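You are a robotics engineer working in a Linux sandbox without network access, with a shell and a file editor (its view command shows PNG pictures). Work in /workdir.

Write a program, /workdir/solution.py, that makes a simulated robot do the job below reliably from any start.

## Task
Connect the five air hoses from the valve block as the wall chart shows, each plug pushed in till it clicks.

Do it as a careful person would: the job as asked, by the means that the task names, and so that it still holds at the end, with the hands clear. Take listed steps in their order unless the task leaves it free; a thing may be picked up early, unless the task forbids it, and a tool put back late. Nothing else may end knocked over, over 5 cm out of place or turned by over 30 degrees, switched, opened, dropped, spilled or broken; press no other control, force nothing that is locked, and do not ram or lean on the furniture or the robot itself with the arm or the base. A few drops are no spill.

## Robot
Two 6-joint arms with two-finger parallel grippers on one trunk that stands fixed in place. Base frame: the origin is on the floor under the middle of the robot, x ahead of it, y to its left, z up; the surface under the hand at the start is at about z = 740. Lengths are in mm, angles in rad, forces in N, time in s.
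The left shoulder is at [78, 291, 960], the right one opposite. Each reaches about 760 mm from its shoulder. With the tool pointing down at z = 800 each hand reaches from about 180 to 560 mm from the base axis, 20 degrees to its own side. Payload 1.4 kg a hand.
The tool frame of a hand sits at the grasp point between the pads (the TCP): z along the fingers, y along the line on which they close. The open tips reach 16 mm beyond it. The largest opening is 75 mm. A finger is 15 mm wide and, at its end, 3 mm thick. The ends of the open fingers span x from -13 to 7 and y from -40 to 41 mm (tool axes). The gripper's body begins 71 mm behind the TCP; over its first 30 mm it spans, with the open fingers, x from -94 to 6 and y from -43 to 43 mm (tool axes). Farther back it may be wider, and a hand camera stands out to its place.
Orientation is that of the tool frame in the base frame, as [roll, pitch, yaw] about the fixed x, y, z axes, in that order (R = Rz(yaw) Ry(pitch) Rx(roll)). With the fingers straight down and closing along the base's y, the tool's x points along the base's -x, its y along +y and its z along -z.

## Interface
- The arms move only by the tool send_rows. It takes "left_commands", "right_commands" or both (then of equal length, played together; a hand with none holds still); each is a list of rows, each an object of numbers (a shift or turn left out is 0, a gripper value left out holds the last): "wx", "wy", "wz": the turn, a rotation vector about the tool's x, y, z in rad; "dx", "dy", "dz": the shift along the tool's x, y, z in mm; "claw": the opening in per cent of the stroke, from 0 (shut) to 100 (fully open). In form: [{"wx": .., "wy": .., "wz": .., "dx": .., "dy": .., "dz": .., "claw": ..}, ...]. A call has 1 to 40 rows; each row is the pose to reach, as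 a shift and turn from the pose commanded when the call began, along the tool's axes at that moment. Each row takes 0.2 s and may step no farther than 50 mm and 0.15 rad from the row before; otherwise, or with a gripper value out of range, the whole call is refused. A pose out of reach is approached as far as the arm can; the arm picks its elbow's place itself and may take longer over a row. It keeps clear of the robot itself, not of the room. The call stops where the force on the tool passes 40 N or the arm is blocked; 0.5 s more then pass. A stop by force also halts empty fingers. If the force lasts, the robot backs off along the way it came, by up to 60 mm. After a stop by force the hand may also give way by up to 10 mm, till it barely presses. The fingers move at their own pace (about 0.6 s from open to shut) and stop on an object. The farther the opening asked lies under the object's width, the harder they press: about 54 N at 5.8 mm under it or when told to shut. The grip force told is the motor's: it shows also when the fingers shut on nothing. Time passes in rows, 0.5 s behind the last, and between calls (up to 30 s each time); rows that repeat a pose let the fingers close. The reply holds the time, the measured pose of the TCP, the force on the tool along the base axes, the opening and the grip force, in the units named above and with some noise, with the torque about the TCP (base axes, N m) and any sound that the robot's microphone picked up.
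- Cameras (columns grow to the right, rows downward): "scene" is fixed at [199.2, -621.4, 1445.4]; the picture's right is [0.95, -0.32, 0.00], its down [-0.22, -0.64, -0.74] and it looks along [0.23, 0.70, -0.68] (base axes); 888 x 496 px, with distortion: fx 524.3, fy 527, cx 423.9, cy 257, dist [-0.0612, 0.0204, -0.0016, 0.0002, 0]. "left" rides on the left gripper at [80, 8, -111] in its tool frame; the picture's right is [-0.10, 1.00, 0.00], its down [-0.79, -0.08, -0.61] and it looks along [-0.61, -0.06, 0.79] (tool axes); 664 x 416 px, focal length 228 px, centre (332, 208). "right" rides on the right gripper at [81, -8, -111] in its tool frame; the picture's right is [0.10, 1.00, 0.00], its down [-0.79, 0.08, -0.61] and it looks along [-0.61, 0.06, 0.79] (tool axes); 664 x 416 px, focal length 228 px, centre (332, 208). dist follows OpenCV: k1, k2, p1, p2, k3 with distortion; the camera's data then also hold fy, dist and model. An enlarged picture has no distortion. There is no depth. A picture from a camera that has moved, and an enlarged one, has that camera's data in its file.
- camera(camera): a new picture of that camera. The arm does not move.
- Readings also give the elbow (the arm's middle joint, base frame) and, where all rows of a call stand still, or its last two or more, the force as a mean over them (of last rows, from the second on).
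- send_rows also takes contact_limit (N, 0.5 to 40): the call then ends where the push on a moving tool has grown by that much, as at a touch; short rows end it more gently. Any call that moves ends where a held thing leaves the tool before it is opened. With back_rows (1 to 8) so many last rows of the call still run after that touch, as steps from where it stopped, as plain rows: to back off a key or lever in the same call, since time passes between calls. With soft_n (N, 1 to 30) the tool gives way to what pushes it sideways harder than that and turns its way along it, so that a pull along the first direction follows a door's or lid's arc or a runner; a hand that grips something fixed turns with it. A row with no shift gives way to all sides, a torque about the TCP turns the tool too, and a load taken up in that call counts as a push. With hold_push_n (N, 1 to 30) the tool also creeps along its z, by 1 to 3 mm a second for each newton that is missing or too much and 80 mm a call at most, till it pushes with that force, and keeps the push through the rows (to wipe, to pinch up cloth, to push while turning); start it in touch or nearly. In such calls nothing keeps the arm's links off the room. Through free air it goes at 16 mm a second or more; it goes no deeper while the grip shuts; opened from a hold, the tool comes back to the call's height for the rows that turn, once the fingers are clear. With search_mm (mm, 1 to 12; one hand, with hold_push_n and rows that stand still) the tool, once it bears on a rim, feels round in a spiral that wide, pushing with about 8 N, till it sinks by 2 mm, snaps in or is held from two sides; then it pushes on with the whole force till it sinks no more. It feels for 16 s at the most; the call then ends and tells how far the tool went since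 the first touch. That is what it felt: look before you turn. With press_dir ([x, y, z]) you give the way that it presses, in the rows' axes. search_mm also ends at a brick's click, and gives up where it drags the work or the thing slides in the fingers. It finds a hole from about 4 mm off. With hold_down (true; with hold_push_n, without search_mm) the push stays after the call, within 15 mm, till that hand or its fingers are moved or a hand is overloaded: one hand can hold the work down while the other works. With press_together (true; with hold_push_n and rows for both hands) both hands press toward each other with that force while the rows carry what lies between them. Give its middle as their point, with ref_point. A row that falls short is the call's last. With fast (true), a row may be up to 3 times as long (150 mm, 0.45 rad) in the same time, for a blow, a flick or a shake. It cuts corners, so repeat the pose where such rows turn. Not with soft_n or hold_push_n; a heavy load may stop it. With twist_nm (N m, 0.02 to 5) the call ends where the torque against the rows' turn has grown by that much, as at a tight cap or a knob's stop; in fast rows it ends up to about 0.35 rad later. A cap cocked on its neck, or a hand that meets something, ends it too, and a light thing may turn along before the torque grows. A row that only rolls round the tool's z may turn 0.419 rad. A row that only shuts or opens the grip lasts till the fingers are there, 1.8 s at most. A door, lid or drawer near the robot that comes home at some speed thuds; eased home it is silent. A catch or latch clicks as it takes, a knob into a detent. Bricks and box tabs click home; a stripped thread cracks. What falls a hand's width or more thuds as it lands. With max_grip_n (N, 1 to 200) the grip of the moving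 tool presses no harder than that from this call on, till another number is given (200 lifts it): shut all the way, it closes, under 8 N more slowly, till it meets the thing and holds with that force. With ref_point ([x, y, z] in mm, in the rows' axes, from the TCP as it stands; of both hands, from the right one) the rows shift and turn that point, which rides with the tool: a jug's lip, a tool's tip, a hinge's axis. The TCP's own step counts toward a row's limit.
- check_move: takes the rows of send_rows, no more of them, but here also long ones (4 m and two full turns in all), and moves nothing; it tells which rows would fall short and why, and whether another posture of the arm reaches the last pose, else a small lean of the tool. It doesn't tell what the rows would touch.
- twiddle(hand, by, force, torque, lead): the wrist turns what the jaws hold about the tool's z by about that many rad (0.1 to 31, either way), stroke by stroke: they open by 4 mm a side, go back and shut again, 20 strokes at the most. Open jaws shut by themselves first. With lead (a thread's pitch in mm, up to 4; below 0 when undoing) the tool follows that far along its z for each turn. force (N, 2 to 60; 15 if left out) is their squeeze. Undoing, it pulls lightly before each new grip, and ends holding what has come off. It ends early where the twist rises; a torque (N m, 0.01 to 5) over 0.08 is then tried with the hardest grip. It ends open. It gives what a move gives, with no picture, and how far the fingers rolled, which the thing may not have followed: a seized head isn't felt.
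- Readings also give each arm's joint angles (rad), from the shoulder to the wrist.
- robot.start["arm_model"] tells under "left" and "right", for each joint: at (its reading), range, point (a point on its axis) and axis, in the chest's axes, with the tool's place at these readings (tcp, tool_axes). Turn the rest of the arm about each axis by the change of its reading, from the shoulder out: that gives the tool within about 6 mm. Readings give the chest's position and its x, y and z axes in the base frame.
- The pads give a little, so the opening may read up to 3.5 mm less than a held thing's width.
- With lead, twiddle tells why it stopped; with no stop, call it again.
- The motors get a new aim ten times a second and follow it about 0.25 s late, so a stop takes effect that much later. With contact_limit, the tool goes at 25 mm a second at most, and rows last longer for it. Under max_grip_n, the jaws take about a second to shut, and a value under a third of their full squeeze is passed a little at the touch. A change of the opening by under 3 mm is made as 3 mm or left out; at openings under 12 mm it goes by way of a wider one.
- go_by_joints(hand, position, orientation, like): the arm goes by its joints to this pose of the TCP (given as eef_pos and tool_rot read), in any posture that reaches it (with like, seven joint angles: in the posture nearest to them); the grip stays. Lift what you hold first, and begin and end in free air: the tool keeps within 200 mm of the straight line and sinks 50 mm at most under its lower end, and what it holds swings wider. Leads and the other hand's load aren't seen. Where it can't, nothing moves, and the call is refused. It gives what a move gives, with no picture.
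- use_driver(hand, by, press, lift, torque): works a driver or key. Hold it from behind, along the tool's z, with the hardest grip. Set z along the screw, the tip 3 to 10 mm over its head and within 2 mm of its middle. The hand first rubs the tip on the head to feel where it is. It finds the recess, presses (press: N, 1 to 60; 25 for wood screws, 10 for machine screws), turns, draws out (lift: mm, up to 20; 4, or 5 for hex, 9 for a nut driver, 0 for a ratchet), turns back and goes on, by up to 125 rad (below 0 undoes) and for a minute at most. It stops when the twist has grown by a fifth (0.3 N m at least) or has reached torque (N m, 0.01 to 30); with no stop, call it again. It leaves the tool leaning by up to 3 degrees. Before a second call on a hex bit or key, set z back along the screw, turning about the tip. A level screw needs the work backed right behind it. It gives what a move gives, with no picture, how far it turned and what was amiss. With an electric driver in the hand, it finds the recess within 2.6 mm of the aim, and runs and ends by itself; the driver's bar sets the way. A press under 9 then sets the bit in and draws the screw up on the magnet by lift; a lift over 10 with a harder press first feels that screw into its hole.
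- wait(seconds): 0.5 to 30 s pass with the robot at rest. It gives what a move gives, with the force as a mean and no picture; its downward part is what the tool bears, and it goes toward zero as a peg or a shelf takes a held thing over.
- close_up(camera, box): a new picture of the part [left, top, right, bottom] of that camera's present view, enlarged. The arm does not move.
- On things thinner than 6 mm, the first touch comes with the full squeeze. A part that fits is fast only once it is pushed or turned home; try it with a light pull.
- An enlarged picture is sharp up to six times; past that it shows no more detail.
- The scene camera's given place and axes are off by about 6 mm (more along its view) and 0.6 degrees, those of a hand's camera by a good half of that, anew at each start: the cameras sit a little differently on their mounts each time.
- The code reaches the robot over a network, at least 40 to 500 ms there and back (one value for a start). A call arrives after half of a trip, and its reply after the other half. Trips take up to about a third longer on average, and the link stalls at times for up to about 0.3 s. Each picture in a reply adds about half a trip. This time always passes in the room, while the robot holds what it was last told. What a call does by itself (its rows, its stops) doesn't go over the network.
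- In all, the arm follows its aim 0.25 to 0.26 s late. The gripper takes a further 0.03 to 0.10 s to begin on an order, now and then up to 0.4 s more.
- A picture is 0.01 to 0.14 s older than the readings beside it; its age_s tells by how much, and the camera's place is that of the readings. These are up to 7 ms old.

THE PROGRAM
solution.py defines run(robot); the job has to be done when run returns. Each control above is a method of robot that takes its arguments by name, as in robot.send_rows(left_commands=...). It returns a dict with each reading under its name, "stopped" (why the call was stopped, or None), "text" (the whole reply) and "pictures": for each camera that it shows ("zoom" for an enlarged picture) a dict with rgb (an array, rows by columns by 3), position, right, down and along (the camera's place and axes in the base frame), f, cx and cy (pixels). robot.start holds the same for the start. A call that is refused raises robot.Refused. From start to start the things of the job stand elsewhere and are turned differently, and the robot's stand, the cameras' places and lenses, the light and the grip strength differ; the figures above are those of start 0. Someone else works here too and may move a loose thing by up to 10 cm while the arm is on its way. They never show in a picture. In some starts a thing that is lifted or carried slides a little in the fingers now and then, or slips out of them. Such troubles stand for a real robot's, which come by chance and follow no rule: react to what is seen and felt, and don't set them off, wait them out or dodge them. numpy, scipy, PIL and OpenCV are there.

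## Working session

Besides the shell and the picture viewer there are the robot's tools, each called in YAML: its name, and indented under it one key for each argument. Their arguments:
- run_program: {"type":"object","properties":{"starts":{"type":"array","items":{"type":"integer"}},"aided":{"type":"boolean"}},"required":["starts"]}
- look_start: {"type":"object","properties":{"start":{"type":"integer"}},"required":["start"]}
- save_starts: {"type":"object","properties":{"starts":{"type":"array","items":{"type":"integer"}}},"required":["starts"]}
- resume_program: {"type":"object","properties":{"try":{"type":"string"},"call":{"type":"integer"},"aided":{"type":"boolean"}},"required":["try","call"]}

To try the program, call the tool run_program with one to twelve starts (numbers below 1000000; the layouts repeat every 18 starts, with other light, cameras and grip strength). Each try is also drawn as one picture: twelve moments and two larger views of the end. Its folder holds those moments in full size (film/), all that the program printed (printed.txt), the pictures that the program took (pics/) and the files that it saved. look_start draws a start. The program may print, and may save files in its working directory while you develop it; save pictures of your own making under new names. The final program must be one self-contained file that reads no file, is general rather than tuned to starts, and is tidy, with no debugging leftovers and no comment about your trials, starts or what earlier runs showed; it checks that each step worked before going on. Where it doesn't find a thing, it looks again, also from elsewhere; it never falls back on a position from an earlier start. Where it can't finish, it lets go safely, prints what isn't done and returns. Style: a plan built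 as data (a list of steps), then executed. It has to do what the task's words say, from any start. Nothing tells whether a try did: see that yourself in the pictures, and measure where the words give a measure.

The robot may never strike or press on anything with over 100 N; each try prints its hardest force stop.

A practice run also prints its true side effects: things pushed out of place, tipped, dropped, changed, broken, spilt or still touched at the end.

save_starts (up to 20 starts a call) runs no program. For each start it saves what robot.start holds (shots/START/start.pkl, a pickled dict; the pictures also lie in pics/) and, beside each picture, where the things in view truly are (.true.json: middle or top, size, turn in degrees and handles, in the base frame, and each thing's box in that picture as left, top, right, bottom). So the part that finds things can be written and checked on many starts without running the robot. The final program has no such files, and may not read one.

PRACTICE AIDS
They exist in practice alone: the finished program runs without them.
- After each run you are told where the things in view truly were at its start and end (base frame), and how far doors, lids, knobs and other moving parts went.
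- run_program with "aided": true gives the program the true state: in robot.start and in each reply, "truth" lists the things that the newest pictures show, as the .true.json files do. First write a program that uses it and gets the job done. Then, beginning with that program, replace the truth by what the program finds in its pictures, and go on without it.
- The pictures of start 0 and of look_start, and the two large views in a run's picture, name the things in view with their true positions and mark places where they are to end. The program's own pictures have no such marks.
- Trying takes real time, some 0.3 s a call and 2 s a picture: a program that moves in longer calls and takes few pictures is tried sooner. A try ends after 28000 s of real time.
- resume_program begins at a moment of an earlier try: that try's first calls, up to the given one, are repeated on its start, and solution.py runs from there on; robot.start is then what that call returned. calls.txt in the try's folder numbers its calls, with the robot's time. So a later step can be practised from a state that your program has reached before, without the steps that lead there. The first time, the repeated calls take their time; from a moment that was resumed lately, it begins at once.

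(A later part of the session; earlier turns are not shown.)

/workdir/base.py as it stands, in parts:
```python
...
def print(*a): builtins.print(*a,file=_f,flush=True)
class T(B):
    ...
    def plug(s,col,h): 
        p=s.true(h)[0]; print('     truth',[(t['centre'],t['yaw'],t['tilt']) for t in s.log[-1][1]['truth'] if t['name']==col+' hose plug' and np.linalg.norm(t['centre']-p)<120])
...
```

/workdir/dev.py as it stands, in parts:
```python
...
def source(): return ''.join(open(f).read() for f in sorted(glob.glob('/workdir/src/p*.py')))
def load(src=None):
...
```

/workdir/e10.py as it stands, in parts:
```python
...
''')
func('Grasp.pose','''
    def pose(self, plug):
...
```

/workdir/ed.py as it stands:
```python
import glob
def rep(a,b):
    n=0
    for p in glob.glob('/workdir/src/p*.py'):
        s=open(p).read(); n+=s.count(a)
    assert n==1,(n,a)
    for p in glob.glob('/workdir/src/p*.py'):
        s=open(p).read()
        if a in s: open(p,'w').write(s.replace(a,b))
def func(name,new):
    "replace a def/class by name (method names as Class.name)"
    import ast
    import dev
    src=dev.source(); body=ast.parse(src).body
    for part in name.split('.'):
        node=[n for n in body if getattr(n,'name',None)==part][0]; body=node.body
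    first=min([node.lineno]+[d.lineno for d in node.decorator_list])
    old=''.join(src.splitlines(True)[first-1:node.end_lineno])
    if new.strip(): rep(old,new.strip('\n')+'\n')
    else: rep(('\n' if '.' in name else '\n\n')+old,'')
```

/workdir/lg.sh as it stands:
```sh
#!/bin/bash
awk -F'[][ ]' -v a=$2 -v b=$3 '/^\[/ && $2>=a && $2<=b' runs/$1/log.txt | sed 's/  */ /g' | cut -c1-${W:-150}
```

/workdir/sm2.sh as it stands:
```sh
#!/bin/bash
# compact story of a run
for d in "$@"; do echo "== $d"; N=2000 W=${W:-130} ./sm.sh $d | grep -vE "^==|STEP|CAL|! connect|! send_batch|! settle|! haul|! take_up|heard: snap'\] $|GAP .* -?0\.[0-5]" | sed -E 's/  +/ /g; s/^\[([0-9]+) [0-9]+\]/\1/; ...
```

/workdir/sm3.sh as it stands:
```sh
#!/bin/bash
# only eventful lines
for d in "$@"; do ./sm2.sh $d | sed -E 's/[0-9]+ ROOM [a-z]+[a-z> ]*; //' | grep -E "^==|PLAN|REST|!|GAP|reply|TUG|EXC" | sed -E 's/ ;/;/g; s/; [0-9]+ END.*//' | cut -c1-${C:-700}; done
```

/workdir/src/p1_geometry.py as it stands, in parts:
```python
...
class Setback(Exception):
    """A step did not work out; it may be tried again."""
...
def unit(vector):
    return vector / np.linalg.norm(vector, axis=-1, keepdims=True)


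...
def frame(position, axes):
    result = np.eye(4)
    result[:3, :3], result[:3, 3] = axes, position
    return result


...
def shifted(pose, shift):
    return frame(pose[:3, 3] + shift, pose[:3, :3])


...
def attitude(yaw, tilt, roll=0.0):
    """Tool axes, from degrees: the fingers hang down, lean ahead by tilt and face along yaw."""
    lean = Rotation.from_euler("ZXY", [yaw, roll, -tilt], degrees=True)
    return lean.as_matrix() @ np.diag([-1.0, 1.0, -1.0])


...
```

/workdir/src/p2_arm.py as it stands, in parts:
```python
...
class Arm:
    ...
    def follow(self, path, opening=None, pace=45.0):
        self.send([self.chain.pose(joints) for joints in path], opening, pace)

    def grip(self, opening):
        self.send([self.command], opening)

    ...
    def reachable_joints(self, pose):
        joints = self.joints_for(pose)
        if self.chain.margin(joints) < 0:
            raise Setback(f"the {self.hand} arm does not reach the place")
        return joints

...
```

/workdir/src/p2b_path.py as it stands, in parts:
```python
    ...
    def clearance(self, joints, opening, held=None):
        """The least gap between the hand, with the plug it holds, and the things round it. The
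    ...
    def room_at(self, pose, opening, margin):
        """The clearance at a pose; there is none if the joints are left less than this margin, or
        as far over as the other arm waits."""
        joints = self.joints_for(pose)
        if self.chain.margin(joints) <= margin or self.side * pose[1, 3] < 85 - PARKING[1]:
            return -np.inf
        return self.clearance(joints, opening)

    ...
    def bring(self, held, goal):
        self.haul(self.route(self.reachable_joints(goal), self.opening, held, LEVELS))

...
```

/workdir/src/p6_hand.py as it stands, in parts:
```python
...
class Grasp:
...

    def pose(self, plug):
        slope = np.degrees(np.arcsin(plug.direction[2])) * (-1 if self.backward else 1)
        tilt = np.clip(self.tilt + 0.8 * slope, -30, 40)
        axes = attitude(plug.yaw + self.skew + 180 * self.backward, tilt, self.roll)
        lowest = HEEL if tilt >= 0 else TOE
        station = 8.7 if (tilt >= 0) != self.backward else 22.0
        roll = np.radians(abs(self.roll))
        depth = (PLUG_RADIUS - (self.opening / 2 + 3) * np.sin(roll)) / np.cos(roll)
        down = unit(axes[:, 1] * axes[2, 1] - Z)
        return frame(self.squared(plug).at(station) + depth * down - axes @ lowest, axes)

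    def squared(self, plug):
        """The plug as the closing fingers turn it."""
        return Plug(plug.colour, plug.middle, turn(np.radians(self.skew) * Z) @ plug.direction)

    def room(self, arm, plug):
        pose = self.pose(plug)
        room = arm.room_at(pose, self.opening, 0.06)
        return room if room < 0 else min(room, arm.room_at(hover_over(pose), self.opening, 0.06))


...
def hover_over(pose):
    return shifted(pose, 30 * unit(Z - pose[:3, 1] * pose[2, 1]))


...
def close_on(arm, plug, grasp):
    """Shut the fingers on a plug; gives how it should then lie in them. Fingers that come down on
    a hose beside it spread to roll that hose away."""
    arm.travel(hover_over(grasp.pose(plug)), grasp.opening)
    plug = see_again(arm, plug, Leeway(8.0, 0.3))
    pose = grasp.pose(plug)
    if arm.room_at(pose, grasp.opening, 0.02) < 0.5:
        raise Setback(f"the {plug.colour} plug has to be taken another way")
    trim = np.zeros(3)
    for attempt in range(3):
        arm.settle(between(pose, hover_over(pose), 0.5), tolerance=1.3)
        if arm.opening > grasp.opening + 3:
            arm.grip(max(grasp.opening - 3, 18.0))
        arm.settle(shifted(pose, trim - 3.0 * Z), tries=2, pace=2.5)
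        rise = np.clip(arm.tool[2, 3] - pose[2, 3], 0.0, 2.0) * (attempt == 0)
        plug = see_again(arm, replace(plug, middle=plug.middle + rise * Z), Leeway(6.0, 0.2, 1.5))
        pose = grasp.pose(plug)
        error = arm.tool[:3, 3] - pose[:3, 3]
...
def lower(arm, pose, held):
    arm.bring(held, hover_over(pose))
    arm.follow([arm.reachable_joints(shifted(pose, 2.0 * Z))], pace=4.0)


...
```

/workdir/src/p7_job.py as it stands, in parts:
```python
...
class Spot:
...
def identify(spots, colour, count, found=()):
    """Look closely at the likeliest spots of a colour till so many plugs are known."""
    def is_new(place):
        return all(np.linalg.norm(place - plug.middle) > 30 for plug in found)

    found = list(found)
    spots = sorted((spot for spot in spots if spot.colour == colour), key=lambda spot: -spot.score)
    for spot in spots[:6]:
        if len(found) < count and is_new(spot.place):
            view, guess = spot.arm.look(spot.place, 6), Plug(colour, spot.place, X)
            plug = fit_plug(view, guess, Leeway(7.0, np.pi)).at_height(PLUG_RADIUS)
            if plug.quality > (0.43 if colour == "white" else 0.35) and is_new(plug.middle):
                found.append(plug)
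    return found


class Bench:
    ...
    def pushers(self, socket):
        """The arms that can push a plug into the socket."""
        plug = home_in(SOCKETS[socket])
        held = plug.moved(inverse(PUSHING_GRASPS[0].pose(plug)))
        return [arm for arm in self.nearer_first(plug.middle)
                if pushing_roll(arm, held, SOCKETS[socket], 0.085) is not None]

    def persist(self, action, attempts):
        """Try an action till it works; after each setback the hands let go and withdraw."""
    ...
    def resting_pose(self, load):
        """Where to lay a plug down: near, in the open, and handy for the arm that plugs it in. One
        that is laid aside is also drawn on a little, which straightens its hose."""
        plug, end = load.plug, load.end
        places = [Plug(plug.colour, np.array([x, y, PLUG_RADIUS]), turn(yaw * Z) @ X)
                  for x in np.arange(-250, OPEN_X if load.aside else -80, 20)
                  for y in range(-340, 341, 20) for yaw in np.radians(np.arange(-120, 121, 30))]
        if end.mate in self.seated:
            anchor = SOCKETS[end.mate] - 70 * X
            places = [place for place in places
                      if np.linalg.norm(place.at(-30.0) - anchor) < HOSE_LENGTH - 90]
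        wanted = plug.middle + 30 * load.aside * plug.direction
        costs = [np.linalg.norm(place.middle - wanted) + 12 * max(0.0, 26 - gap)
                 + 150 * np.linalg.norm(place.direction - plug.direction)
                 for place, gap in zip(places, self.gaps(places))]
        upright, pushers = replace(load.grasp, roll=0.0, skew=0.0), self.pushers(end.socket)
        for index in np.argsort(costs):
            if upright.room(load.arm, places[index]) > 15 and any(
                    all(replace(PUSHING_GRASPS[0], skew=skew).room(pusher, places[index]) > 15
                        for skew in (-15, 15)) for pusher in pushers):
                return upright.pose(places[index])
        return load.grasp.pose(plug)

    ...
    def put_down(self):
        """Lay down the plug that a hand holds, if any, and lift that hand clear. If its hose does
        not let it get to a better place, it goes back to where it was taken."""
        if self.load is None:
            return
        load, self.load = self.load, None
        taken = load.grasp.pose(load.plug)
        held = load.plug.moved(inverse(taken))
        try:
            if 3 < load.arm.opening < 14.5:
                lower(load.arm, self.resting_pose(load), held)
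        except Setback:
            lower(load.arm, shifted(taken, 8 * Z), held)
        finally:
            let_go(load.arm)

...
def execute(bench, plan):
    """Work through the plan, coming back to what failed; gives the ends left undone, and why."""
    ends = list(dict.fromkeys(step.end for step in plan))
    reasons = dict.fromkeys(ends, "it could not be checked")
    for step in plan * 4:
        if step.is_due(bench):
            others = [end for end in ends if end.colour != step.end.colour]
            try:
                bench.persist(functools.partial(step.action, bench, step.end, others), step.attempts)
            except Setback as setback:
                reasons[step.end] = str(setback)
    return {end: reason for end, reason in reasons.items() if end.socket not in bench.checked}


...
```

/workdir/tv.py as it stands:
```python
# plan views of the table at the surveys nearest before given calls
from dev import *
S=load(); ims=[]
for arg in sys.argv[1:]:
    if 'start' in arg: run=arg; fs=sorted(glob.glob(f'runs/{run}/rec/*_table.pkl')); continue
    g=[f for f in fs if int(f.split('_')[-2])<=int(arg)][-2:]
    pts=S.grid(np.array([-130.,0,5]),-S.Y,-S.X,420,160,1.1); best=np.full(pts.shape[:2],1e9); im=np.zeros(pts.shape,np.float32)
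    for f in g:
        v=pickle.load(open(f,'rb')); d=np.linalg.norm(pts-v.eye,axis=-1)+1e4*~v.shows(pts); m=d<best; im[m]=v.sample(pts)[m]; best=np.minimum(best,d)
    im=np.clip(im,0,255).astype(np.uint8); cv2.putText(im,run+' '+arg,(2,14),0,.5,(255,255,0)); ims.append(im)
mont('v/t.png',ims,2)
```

View /workdir/runs/035_start63/film.png

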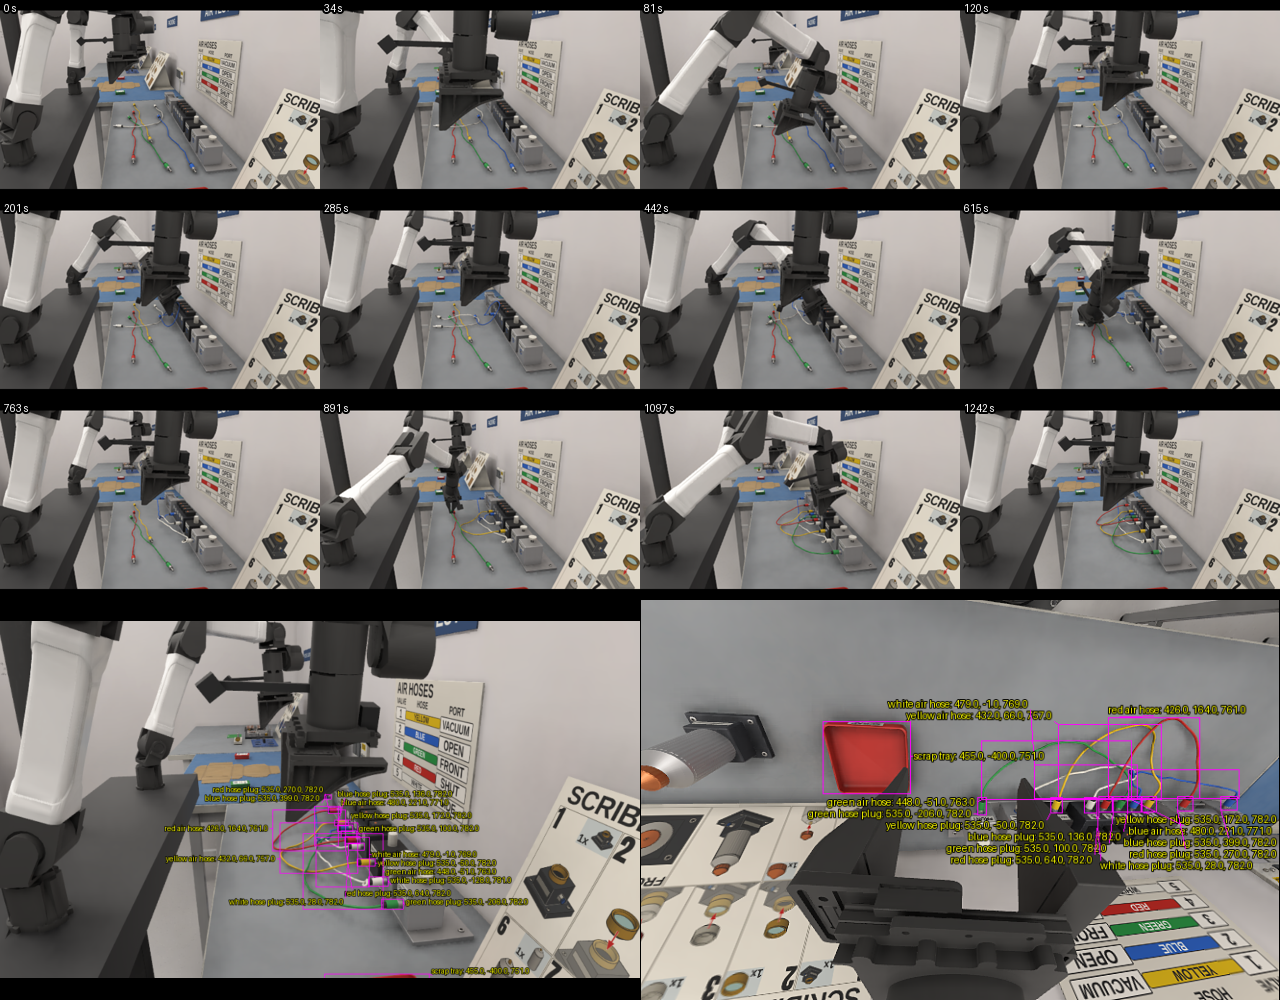

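```bash
cd /workdir && C=900 ./sm3.sh runs/035_start63 runs/035_start62 runs/035_start58 | sed -E 's/[0-9]+ ! (take_up|haul|settle|send_batch)[^;]*; //g' | cut -c1-800; python tv.py 035_start63 99 185 225 300 345 398 425 495 560 909
```

```text
== runs/035_start63
99 PLAN b3 b0 w6 w8 y2 y7 g4 g9 r5 r1 b>w g>r w>g w>r w>y
119 TAKE R blue [-42 -329] -86 (15, 0, 0); 132 REST [-92 -216 17] -60; 144 TAKE L blue [-97 -230] -79 (30, 0, 10); 173 DONE blue 3
177 TAKE L white [-65 262] 94 (15, 0, 0) aside; 189 REST [-250 115 17] 90; 204 TAKE L blue [-89 100] 89; 215 ! close_on the L arm does not reach the place; 221 TAKE L blue [-92 99] 90 (30, 0, -10); 263 DONE blue 0
278 TAKE L white [-285 155] -162 (-15, 0, 0, True); 289 REST [-250 164 17] 90; 306 TAKE L white [-255 162] -125 (30, 0, 20); 347 DONE white 6
351 TAKE L white [-215 41] -140 (15, 0, 0); 359 ! close_on the L arm does not reach the place; 365 TAKE L white [-214 44] -158 (0, 0, 0, True); 377 REST [-230 41 16] -60; 389 reply send_rows ['heard: thud']; 401 TUG L white [-69 113 7] 155 (30, 0, 0, True) [-220 20.38 6.65]; 422 TAKE L white [-252 19] 177 (-30, 0, 0, True); 438 REST [-246 12 17] -60; 452 TAKE R white [-254 18] 163 (30, -7, 0); 479 ! see_held the fingers do not hold the white plug, or not alone; 479 REST [-245 12 17] 120; 493 TAKE R white [-263 25] 170 (30, 0, -20); 541 DONE white 8
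805 GAP white 8 1.24; 805 RESEAT white 8; 851 GAP white 6 0.72; 851 RESEAT white 6; 872 GAP white 8 0.72; 872 RESEAT white 8
== runs/035_start62
105 PLAN w8 b3 b0 w6 y7 y2 r5 r1 g4 g9 b>w w>b w>r w>y
252 TAKE R white [-157 145] 103 (30, -7, 0); 284 REST [-170 11 17] 90; 299 TAKE R white [-156 139] 106 (30, -7, 0); 316 ! close_on something holds the R hand back; 322 TAKE L white [-154 137] 103 (-15, 0, 0, True); 336 REST [-170 16 17] -90; 350 TAKE R white [-149 128] 99 (30, -7, 10); 369 ! close_on something holds the R hand back; 375 TAKE L white [-150 132] 92 (30, 0, -10); 385 ! close_on something holds the L hand back; 391 TAKE L white [-151 133] 92 (30, 7, -10); 400 ! close_on something holds the L hand back; 406 TAKE L white [-152 133] 92 (15, 7, 0); 417 REST [-92 116 17] 60; 429 TAKE L white [-92 115] 63 (30, 7, 0); 472 DONE white 6
611 TAKE L red [-174 258] 71; 638 reply send_rows ['heard: snap', 'stopped in row 10 (L hand): the arm was blocked; the commanded pose is now the me; 641 DONE red 1
727 GAP blue 0 0.85; 727 RESEAT blue 0; 754 GAP white 6 0.82; 754 RESEAT white 6
== runs/035_start58
105 PLAN b3 b0 w6 w8 r1 r5 y2 y7 g4 g9 b>r b>w r>y
160 TAKE L white [-37 307] 81 (15, -7, 0) aside; 173 REST [-170 295 17] 90; 185 TAKE L blue [-137 230] 83 (30, 0, -10); 218 DONE blue 0
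363 TAKE R red [-157 -128] -91 (30, 0, 10); 371 ! close_on something holds the R hand back; 377 TAKE R red [-152 -129] -89 (30, 0, 10); 393 ! close_on something holds the R hand back; 399 TAKE R red [-154 -130] -83; 422 REST [-115 -112 17] -60; 434 TAKE R red [-111 -121] -53 (30, 0, -10); 462 DONE red 5
```

View /workdir/v/t.png

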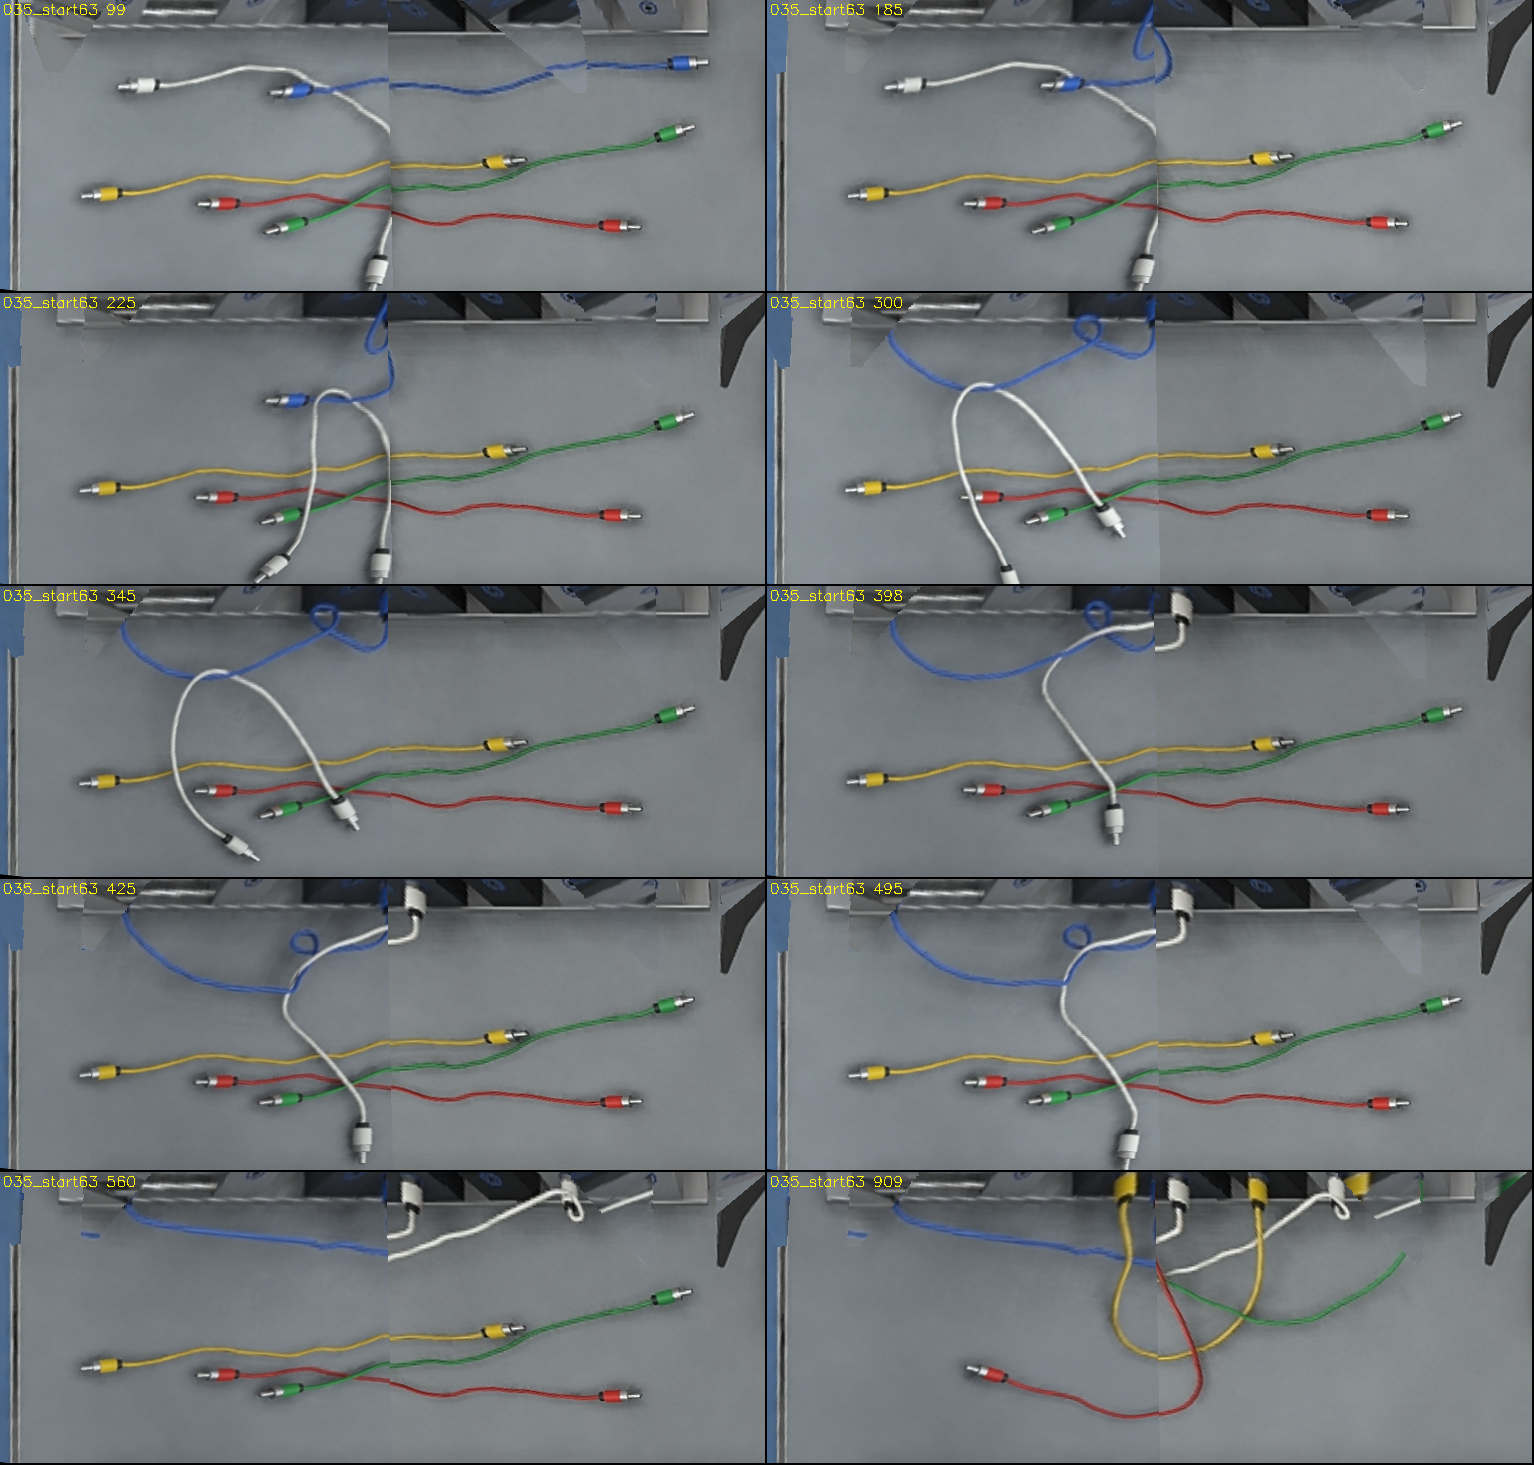

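```bash
cd /workdir && W=120 ./lg.sh 035_start63 205 215 | grep -vE "take_up|connect" | head -24; echo; W=120 ./lg.sh 035_start63 376 400 | grep -v table | head -36
```

```text
[205 263] l 23 [-89.66 92.16 106.14] lead [ 5. 8. -8. 3. 5. 7.] w 21.1 F [-5.8, 2.3, -0.6]
[206 263] fit 66 blue [-86.26 101.73 8.09] [0.02 1. 0. ] q 0.48 off [2.36 2.19 1.44]
[206 263] fit 67 blue [-86.67 97.85 12.46] [ 0.02 1. -0.02] q 0.49 off [ 7.95 16.21 -6.54]
[206 263] fit 68 blue [-86.85 96.34 14.08] [ 0.02 1. -0.04] q 0.47 off [ 13.6 32.1 -16.92]
[206 263] fit 69 blue [-94.62 41.83 40.25] [ 0.12 0.99 -0.11] q 0.24 off [11.65 -5.01 -2.75]
[207 267] l 3 [-84.78 91.95 53.42] lead [ 0. 10. 5. -8. 1. -5.] w 21.1 F [3.2, -1.7, 0.7]
[208 267] fit 70 blue [-84.83 101.06 8.55] [ 0.01 1. -0.01] q 0.47 off [ 1.43 -0.67 0.46]
[209 269] l 2 [-87.36 93.08 31.63] lead [ 1. 8. -2. -6. 2. -1.] w 21.1 F [0.7, -0.3, 1.2]
[210 270] l 1 [-85.49 92.07 31.96] lead [ 1. 3. -1. -6. 3. 1.] w 21.1 F [-2.2, 1.1, 0.6]
[211 271] l 1 [-84.51 92.07 32.22] lead [ 2. 2. -3. 2. 3. 4.] w 21.1 F [0.6, -0.5, -0.2]
[212 272] l 1 [-84.9 91.87 32.1 ] lead [ 3. 0. -4. 4. 5. 5.] w 21.1 F [1.6, -1.8, -1.0]
[212 272] settle [ 0.06 -0.08 -1.65] [-0.09 0.05 -0.07]
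[213 274] l 7 [-82.45 90.75 20.76] lead [ 1. 7. 5. -5. 3. 1.] w 21.1 F [1.1, -1.3, 1.3]
[214 275] l 3 [-83.02 91.56 17.76] lead [ 1. 12. 6. -2. 1. -2.] w 21.1 F [-0.2, 0.6, 1.6]
[214 275] settle [ 1.93 -0.39 2. ] [-0.05 -0.55 0.11]
[215 275] fit 71 blue [-84.44 99.03 9.11] [0.04 0.97 0.24] q 0.42 off [ 0.39 -2.02 0.56]
[215 275] ! settle Setback the left arm does not reach the place 
[215 275] ! close_on Setback the left arm does not reach the place 

[376 501] l 5 [-214.08 47.59 52.64] lead [ 3. -9. -8. 13. -0. 1.] w 12.2 F [-0.8, 0.2, -2.5]
[377 501] fit 120 white [-211.21 48.75 42.9 ] [-0.91 -0.42 -0.08] q 0.55 off [ 0.55 0.03 -0.24]
[377 501] held heel s 23.2 depth -6.0 y -0.2 tilt -179.9 skew -0.0 w 12.2
[377 501] REST [-230. 41. 16.] yaw -60
[378 504] l 3 [-216.07 49.1 100.16] lead [ 2. -9. -10. 9. 1. 3.] w 12.2 F [-2.9, 1.5, -1.8]
[379 505] l 2 [-215.62 49.29 104.25] lead [ 7. 6. -11. 12. -5. 0.] w 12.2 F [0.2, 1.3, -0.5]
[380 506] l 2 [-218.59 48.04 104.42] lead [ 6. 5. -9. 8. -7. -5.] w 12.2 F [2.7, 0.0, 0.9]
[381 507] l 2 [-221.29 46.99 104.32] lead [ 5. 5. -10. 10. -8. -1.] w 12.2 F [0.3, -0.8, 0.2]
[382 508] l 2 [-223.94 46.66 103.82] lead [ 8. 0. -6. 6. -8. -3.] w 12.2 F [-5.5, 3.9, 0.3]
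[383 509] l 2 [-224.42 44.16 104.23] lead [ 7. -2. -0. 9. -11. -2.] w 12.2 F [0.0, -0.3, 0.8]
[384 510] l 2 [-227.63 43.16 102.95] lead [ 5. -10. 4. 4. -12. -1.] w 12.2 F [1.4, -0.9, -1.2]
[385 511] l 4 [-227.23 42.62 47.09] lead [ 4. 1. 4. 0. -12. 1.] w 12.2 F [1.2, 0.6, 1.9]
[386 513] l 7 [-228.04 42.76 19.48] lead [ 3. 3. 3. -2. -12. 1.] w 12.2 F [0.5, 0.1, 1.7]
[387 519] l 1 [-228.82 42.28 19.24] lead [ 3. 2. 2. -3. -7. 1.] w 24.3 F [-1.4, 0.3, 0.9]
[388 520] l 4 [-229.48 43.92 47.27] lead [ 2. -12. -3. 7. -2. 2.] w 24.3 F [0.0, 0.7, -2.3]
[389 524] reply send_rows ['heard: thud'] 
[389 524] l 17 [-192.13 388.2 253.84] lead [-3. -2. 5. -2. -5. 3.] w 24.3 F [2.0, 2.4, 0.6]
[392 524] fit 123 white [-7.68 0.65 7.35] [ 0.07 -1. 0. ] q 0.36 off [ 7.32 -3.85 0.7 ]
[393 524] fit 124 white [ -5.69 -20.88 6.64] [-0.14 -0.99 -0.03] q 0.46 off [ 6.31 -5.88 -0.01]
```

```bash
cd /workdir && W=120 ./lg.sh 035_start62 300 316 | grep -vE "take_up|connect" | head -26; echo; W=120 ./lg.sh 035_start62 376 385 | grep -vE "take_up|connect"| head -20; echo; W=120 ./lg.sh 035_start58 364 371 | grep -vE "take_up|connect" | head -20
```

```text
[300 384] r 16 [-157.25 126.86 104.11] lead [ 3. 18. -39. 28. -6. -5.] w 19.2 F [2.2, 1.8, 0.4]
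[301 384] fit 92 white [-153.42 140.3 8.07] [-0.28 0.96 -0. ] q 0.53 off [2.38 0.84 1.42]
[302 387] r 3 [-153.96 128.88 52.07] lead [ 4. 9. -7. 4. -1. -4.] w 19.2 F [1.7, 2.9, -0.4]
[303 387] fit 93 white [-151.46 139.37 8.17] [-0.28 0.96 -0. ] q 0.47 off [ 1.96 -0.93 0.1 ]
[304 389] r 2 [-154.76 130.66 32.05] lead [-3. 5. -9. 6. -7. -6.] w 19.2 F [-8.7, -11.1, 2.0]
[305 390] r 1 [-151.42 130.9 34.73] lead [-3. 2. -4. 6. -5. 2.] w 19.2 F [1.2, 2.7, 0.1]
[306 391] r 1 [-152.68 129.95 33.14] lead [-4. -2. -2. 4. -4. 2.] w 19.2 F [-2.9, -4.2, 0.2]
[307 392] r 1 [-152.72 129.17 33.49] lead [-3. -5. 2. -3. 0. 5.] w 19.2 F [-1.0, -1.1, 0.0]
[307 392] settle [-0.68 -0.56 -1.17] [-0.16 0.3 0.25]
[308 394] r 7 [-148.3 132.11 22. ] lead [-1. 4. 2. 2. 4. 5.] w 19.2 F [0.3, 1.1, -0.4]
[309 395] r 3 [-148.86 130.74 18.89] lead [ 2. 5. 7. -0. 5. 1.] w 19.2 F [-7.1, -9.5, 1.6]
[309 395] settle [1.42 0.5 2.11] [ 0.24 0.02 -0.23]
[310 395] fit 94 white [-146.43 135.77 7.64] [-0.09 1. 0. ] q 0.48 off [ 5.03 -3.6 -0.53]
[311 397] r 2 [-150.02 121.54 22.4 ] lead [ 5. -18. 11. -9. 8. 8.] w 19.2 F [1.9, 0.5, -0.1]
[312 398] r 2 [-149.38 126.68 37.02] lead [ 3. -9. 4. -7. 5. 6.] w 19.2 F [4.4, 6.1, -0.2]
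[313 399] r 1 [-149.25 126.89 36.47] lead [ 2. -1. -6. 3. 1. 3.] w 19.2 F [4.6, 5.8, -1.5]
[314 400] r 1 [-148.71 127.2 37.97] lead [ 1. 5. -6. 1. -0. 2.] w 19.2 F [-2.1, -2.2, -0.2]
[314 400] settle [0.13 0.79 3.83] [ 0.24 -0.29 -0.11]
[315 402] r 10 [-138.96 131.34 34.34] lead [ 1. 26. 15. 1. -7. 4.] w 19.2 F [-2.0, -2.9, 3.4]
[316 403] r 1 [-139.47 131.95 36.18] lead [-1. 3. 1. -3. 3. 1.] w 19.2 F [-0.6, -1.7, -1.6]
[316 403] ! settle Setback something holds the right hand back 
[316 403] ! close_on Setback something holds the right hand back 

[376 494] l 23 [-151.88 125.42 108.02] lead [ 9. 15. -7. -1. 5. 9.] w 24.4 F [-4.8, 2.0, 0.4]
[377 494] fit 111 white [-143.86 126.56 8.23] [-0.02 1. 0.01] q 0.63 off [ 6.05 -5.03 1.58]
[378 496] l 3 [-142.44 117.39 51.83] lead [ 5. 7. 6. -3. 3. 0.] w 24.4 F [-0.4, -0.7, 1.0]
[379 496] fit 112 white [-144.41 123.83 8.16] [-0.01 1. -0. ] q 0.61 off [-0.56 -2.73 -0.06]
[380 499] l 2 [-147.37 115.76 32.87] lead [ 5. 7. 3. -5. 3. -0.] w 24.4 F [0.7, -1.3, 0.1]
[381 500] l 1 [-148.12 115.67 31.36] lead [ 4. 1. 2. -9. 4. -2.] w 24.4 F [-3.0, 3.2, 2.3]
[382 500] l 1 [-145.31 114.21 31.39] lead [ 4. -4. 4. -2. 3. 4.] w 24.4 F [1.2, -0.7, -0.7]
[383 501] l 1 [-146.39 114.8 31.61] lead [ 2. -5. 1. 2. 2. 4.] w 24.4 F [1.6, -1.1, -1.2]
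[383 501] settle [-0.48 -0.04 -1.75] [ 0.11 0.03 -0.18]
[384 503] l 7 [-141.24 114.4 28.92] lead [ 2. 30. 6. -17. -13. 6.] w 24.4 F [-0.8, 0.0, 5.1]
[385 504] l 1 [-141.12 114.11 30.31] lead [-3. 2. 3. -7. -4. -7.] w 24.4 F [0.0, -0.3, 1.0]
[385 504] ! settle Setback something holds the left hand back 
[385 504] ! close_on Setback something holds the left hand back 

[364 597] r 23 [-157.82 -119.38 107.64] lead [ 6. 6. 5. -8. 4. 8.] w 24.0 F [0.3, -0.5, 0.7]
[365 597] fit 114 red [-155.27 -129.39 7.92] [-0.03 -1. 0. ] q 0.57 off [ 1.51 -1.81 1.27]
[366 600] r 4 [-155.88 -119.46 50.94] lead [ -1. 7. 5. -10. 2. 1.] w 24.0 F [0.5, 0.0, 1.5]
[367 600] fit 115 red [-155.19 -129.38 8.16] [-0.04 -1. -0. ] q 0.55 off [0.09 0.01 0.23]
[368 603] r 2 [-157.54 -120.16 33.61] lead [ -4. 10. 1. -10. 1. 1.] w 24.0 F [-1.5, -0.5, 1.9]
[368 603] settle [-1.1 0.21 0.25] [-0.08 -0.01 0.15]
[369 605] r 8 [-152.29 -118.64 24.76] lead [ -7. 42. 7. -28. -5. -1.] w 24.0 F [-3.6, -0.6, 11.2]
[370 606] r 2 [-143.08 -115.95 19.91] lead [-10. 32. 23. -7. -19. -9.] w 24.6 F [-0.5, 0.7, 8.0]
[371 607] r 1 [-142.38 -114.88 21.27] lead [-3. 4. 2. -2. -1. 3.] w 24.4 F [3.4, 1.1, -0.3]
[371 607] ! settle Setback something holds the right hand back 
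[371 607] ! close_on Setback something holds the right hand back 
```

```bash
cd /workdir && diff -rq src old/src_035 && cat > e11.py <<'E'
from ed import *
func('Grasp.pose','''
    def pose(self, plug):
        axes = attitude(plug.yaw + self.skew + 180 * self.backward, self.tilt, self.roll)
        lowest = HEEL if self.tilt >= 0 else TOE
        station = 8.7 if (self.tilt >= 0) != self.backward else 22.0
        roll = np.radians(abs(self.roll))
        depth = (PLUG_RADIUS - (self.opening / 2 + 3) * np.sin(roll)) / np.cos(roll)
        down = unit(axes[:, 1] * axes[2, 1] - Z)
        return frame(self.squared(plug).at(station) + depth * down - axes @ lowest, axes)

    def along(self, plug):
        """This grasp, leaning with the plug's slope."""
        slope = np.degrees(np.arcsin(plug.direction[2])) * (-1 if self.backward else 1)
        return replace(self, tilt=np.clip(self.tilt + 0.8 * slope, -30, 40))
''')
rep('''    pose = grasp.pose(plug)
    if arm.room_at(pose, grasp.opening, 0.02) < 0.5:
        raise Setback(f"the {plug.colour} plug has to be taken another way")
    trim = np.zeros(3)
''','''    grasp = next((way for way in (grasp.along(plug), grasp)
                  if arm.room_at(way.pose(plug), way.opening, 0.02) > 0.5), None)
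    if grasp is None:
        raise Setback(f"the {plug.colour} plug has to be taken another way")
    pose, trim = grasp.pose(plug), np.zeros(3)
''')
func('lower','''
def set_down(arm, pose, held):
    """Lay the held plug on the table, and open so widely that it cannot wedge in the fingers."""
    arm.bring(held, hover_over(pose))
    arm.follow([arm.reachable_joints(shifted(pose, 2.0 * Z))], pace=4.0)
    if arm.clearance(arm.joints, PLUG_LENGTH) > 4:
        arm.grip(PLUG_LENGTH)
''')
rep('lower(load.arm, self.resting_pose(load), held)','set_down(load.arm, self.resting_pose(load), held)')
rep('lower(load.arm, shifted(taken, 8 * Z), held)','set_down(load.arm, shifted(taken, 8 * Z), held)')
rep('''        upright, pushers = replace(load.grasp, roll=0.0, skew=0.0), self.pushers(end.socket)
''','''        upright = replace(load.grasp, roll=0.0, skew=0.0)
        takers = self.arms if load.aside else self.pushers(end.socket)
''')
rep('''                    all(replace(PUSHING_GRASPS[0], skew=skew).room(pusher, places[index]) > 15
                        for skew in (-15, 15)) for pusher in pushers):''','''                    all(replace(PUSHING_GRASPS[0], skew=skew).room(taker, places[index]) > 15
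                        for skew in (-15, 15)) for taker in takers):''')
rep('''            if plug.quality > (0.43 if colour == "white" else 0.35) and is_new(plug.middle):
''','''            convincing = plug.quality > (0.43 if colour == "white" else 0.35)
            if convincing and plug.middle[0] < -9 and is_new(plug.middle):
''')
rep('''            try:
                bench.persist(functools.partial(step.action, bench, step.end, others), step.attempts)
''','''            action = functools.partial(step.action, bench, step.end, others)
            try:
                bench.persist(action, step.attempts)
''')
import dev; S=dev.load(); print([ (i+1,len(l)) for i,l in enumerate(dev.source().splitlines()) if len(l)>100])
E
python e11.py && cat > unused.py <<'E'
import ast,dev,re,collections
src=dev.source(); t=ast.parse(src)
names=[n.name for n in ast.walk(t) if isinstance(n,(ast.FunctionDef,ast.ClassDef))]
names+=[x.id for n in t.body if isinstance(n,ast.Assign) for g in n.targets for x in ast.walk(g) if isinstance(x,ast.Name)]
names+=[a.asname or a.name for n in t.body if isinstance(n,(ast.Import,ast.ImportFrom)) for a in n.names]
names+=[n.attr for n in ast.walk(t) if isinstance(n,ast.Attribute) and isinstance(n.ctx,ast.Store)]
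used={n.id for n in ast.walk(t) if isinstance(n,ast.Name) and isinstance(n.ctx,ast.Load)}|{n.attr for n in ast.walk(t) if isinstance(n,ast.Attribute) and isinstance(n.ctx,ast.Load)}
print('unused',sorted(set(names)-used))
import builtins
defined=set(names)|set(dir(builtins))|{n.id for n in ast.walk(t) if isinstance(n,ast.Name) and isinstance(n.ctx,ast.Store)}|{n.arg for n in ast.walk(t) if isinstance(n,ast.arg)}|{n.name for n in ast.walk(t) if isinstance(n,ast.ExceptHandler)}
print('undefined',{n.id for n in ast.walk(t) if isinstance(n,ast.Name)}-defined)
for f in ast.walk(t):
    if isinstance(f,ast.FunctionDef):
        ld={n.id for n in ast.walk(f) if isinstance(n,ast.Name) and isinstance(n.ctx,ast.Load)}
        u=({n.id for n in ast.walk(f) if isinstance(n,ast.Name) and isinstance(n.ctx,ast.Store)}|{a.arg for a in f.args.args})-ld-{'_','self'}
        if u: print(f.name,u)
E
python unused.py; cp -r src old/src_036; cat solution.py
```

```text
[]
unused ['__init__', '__str__', 'run']
undefined set()
import sys; sys.path.insert(0,'/workdir')
from hooks import main
def run(robot): main(robot)
```

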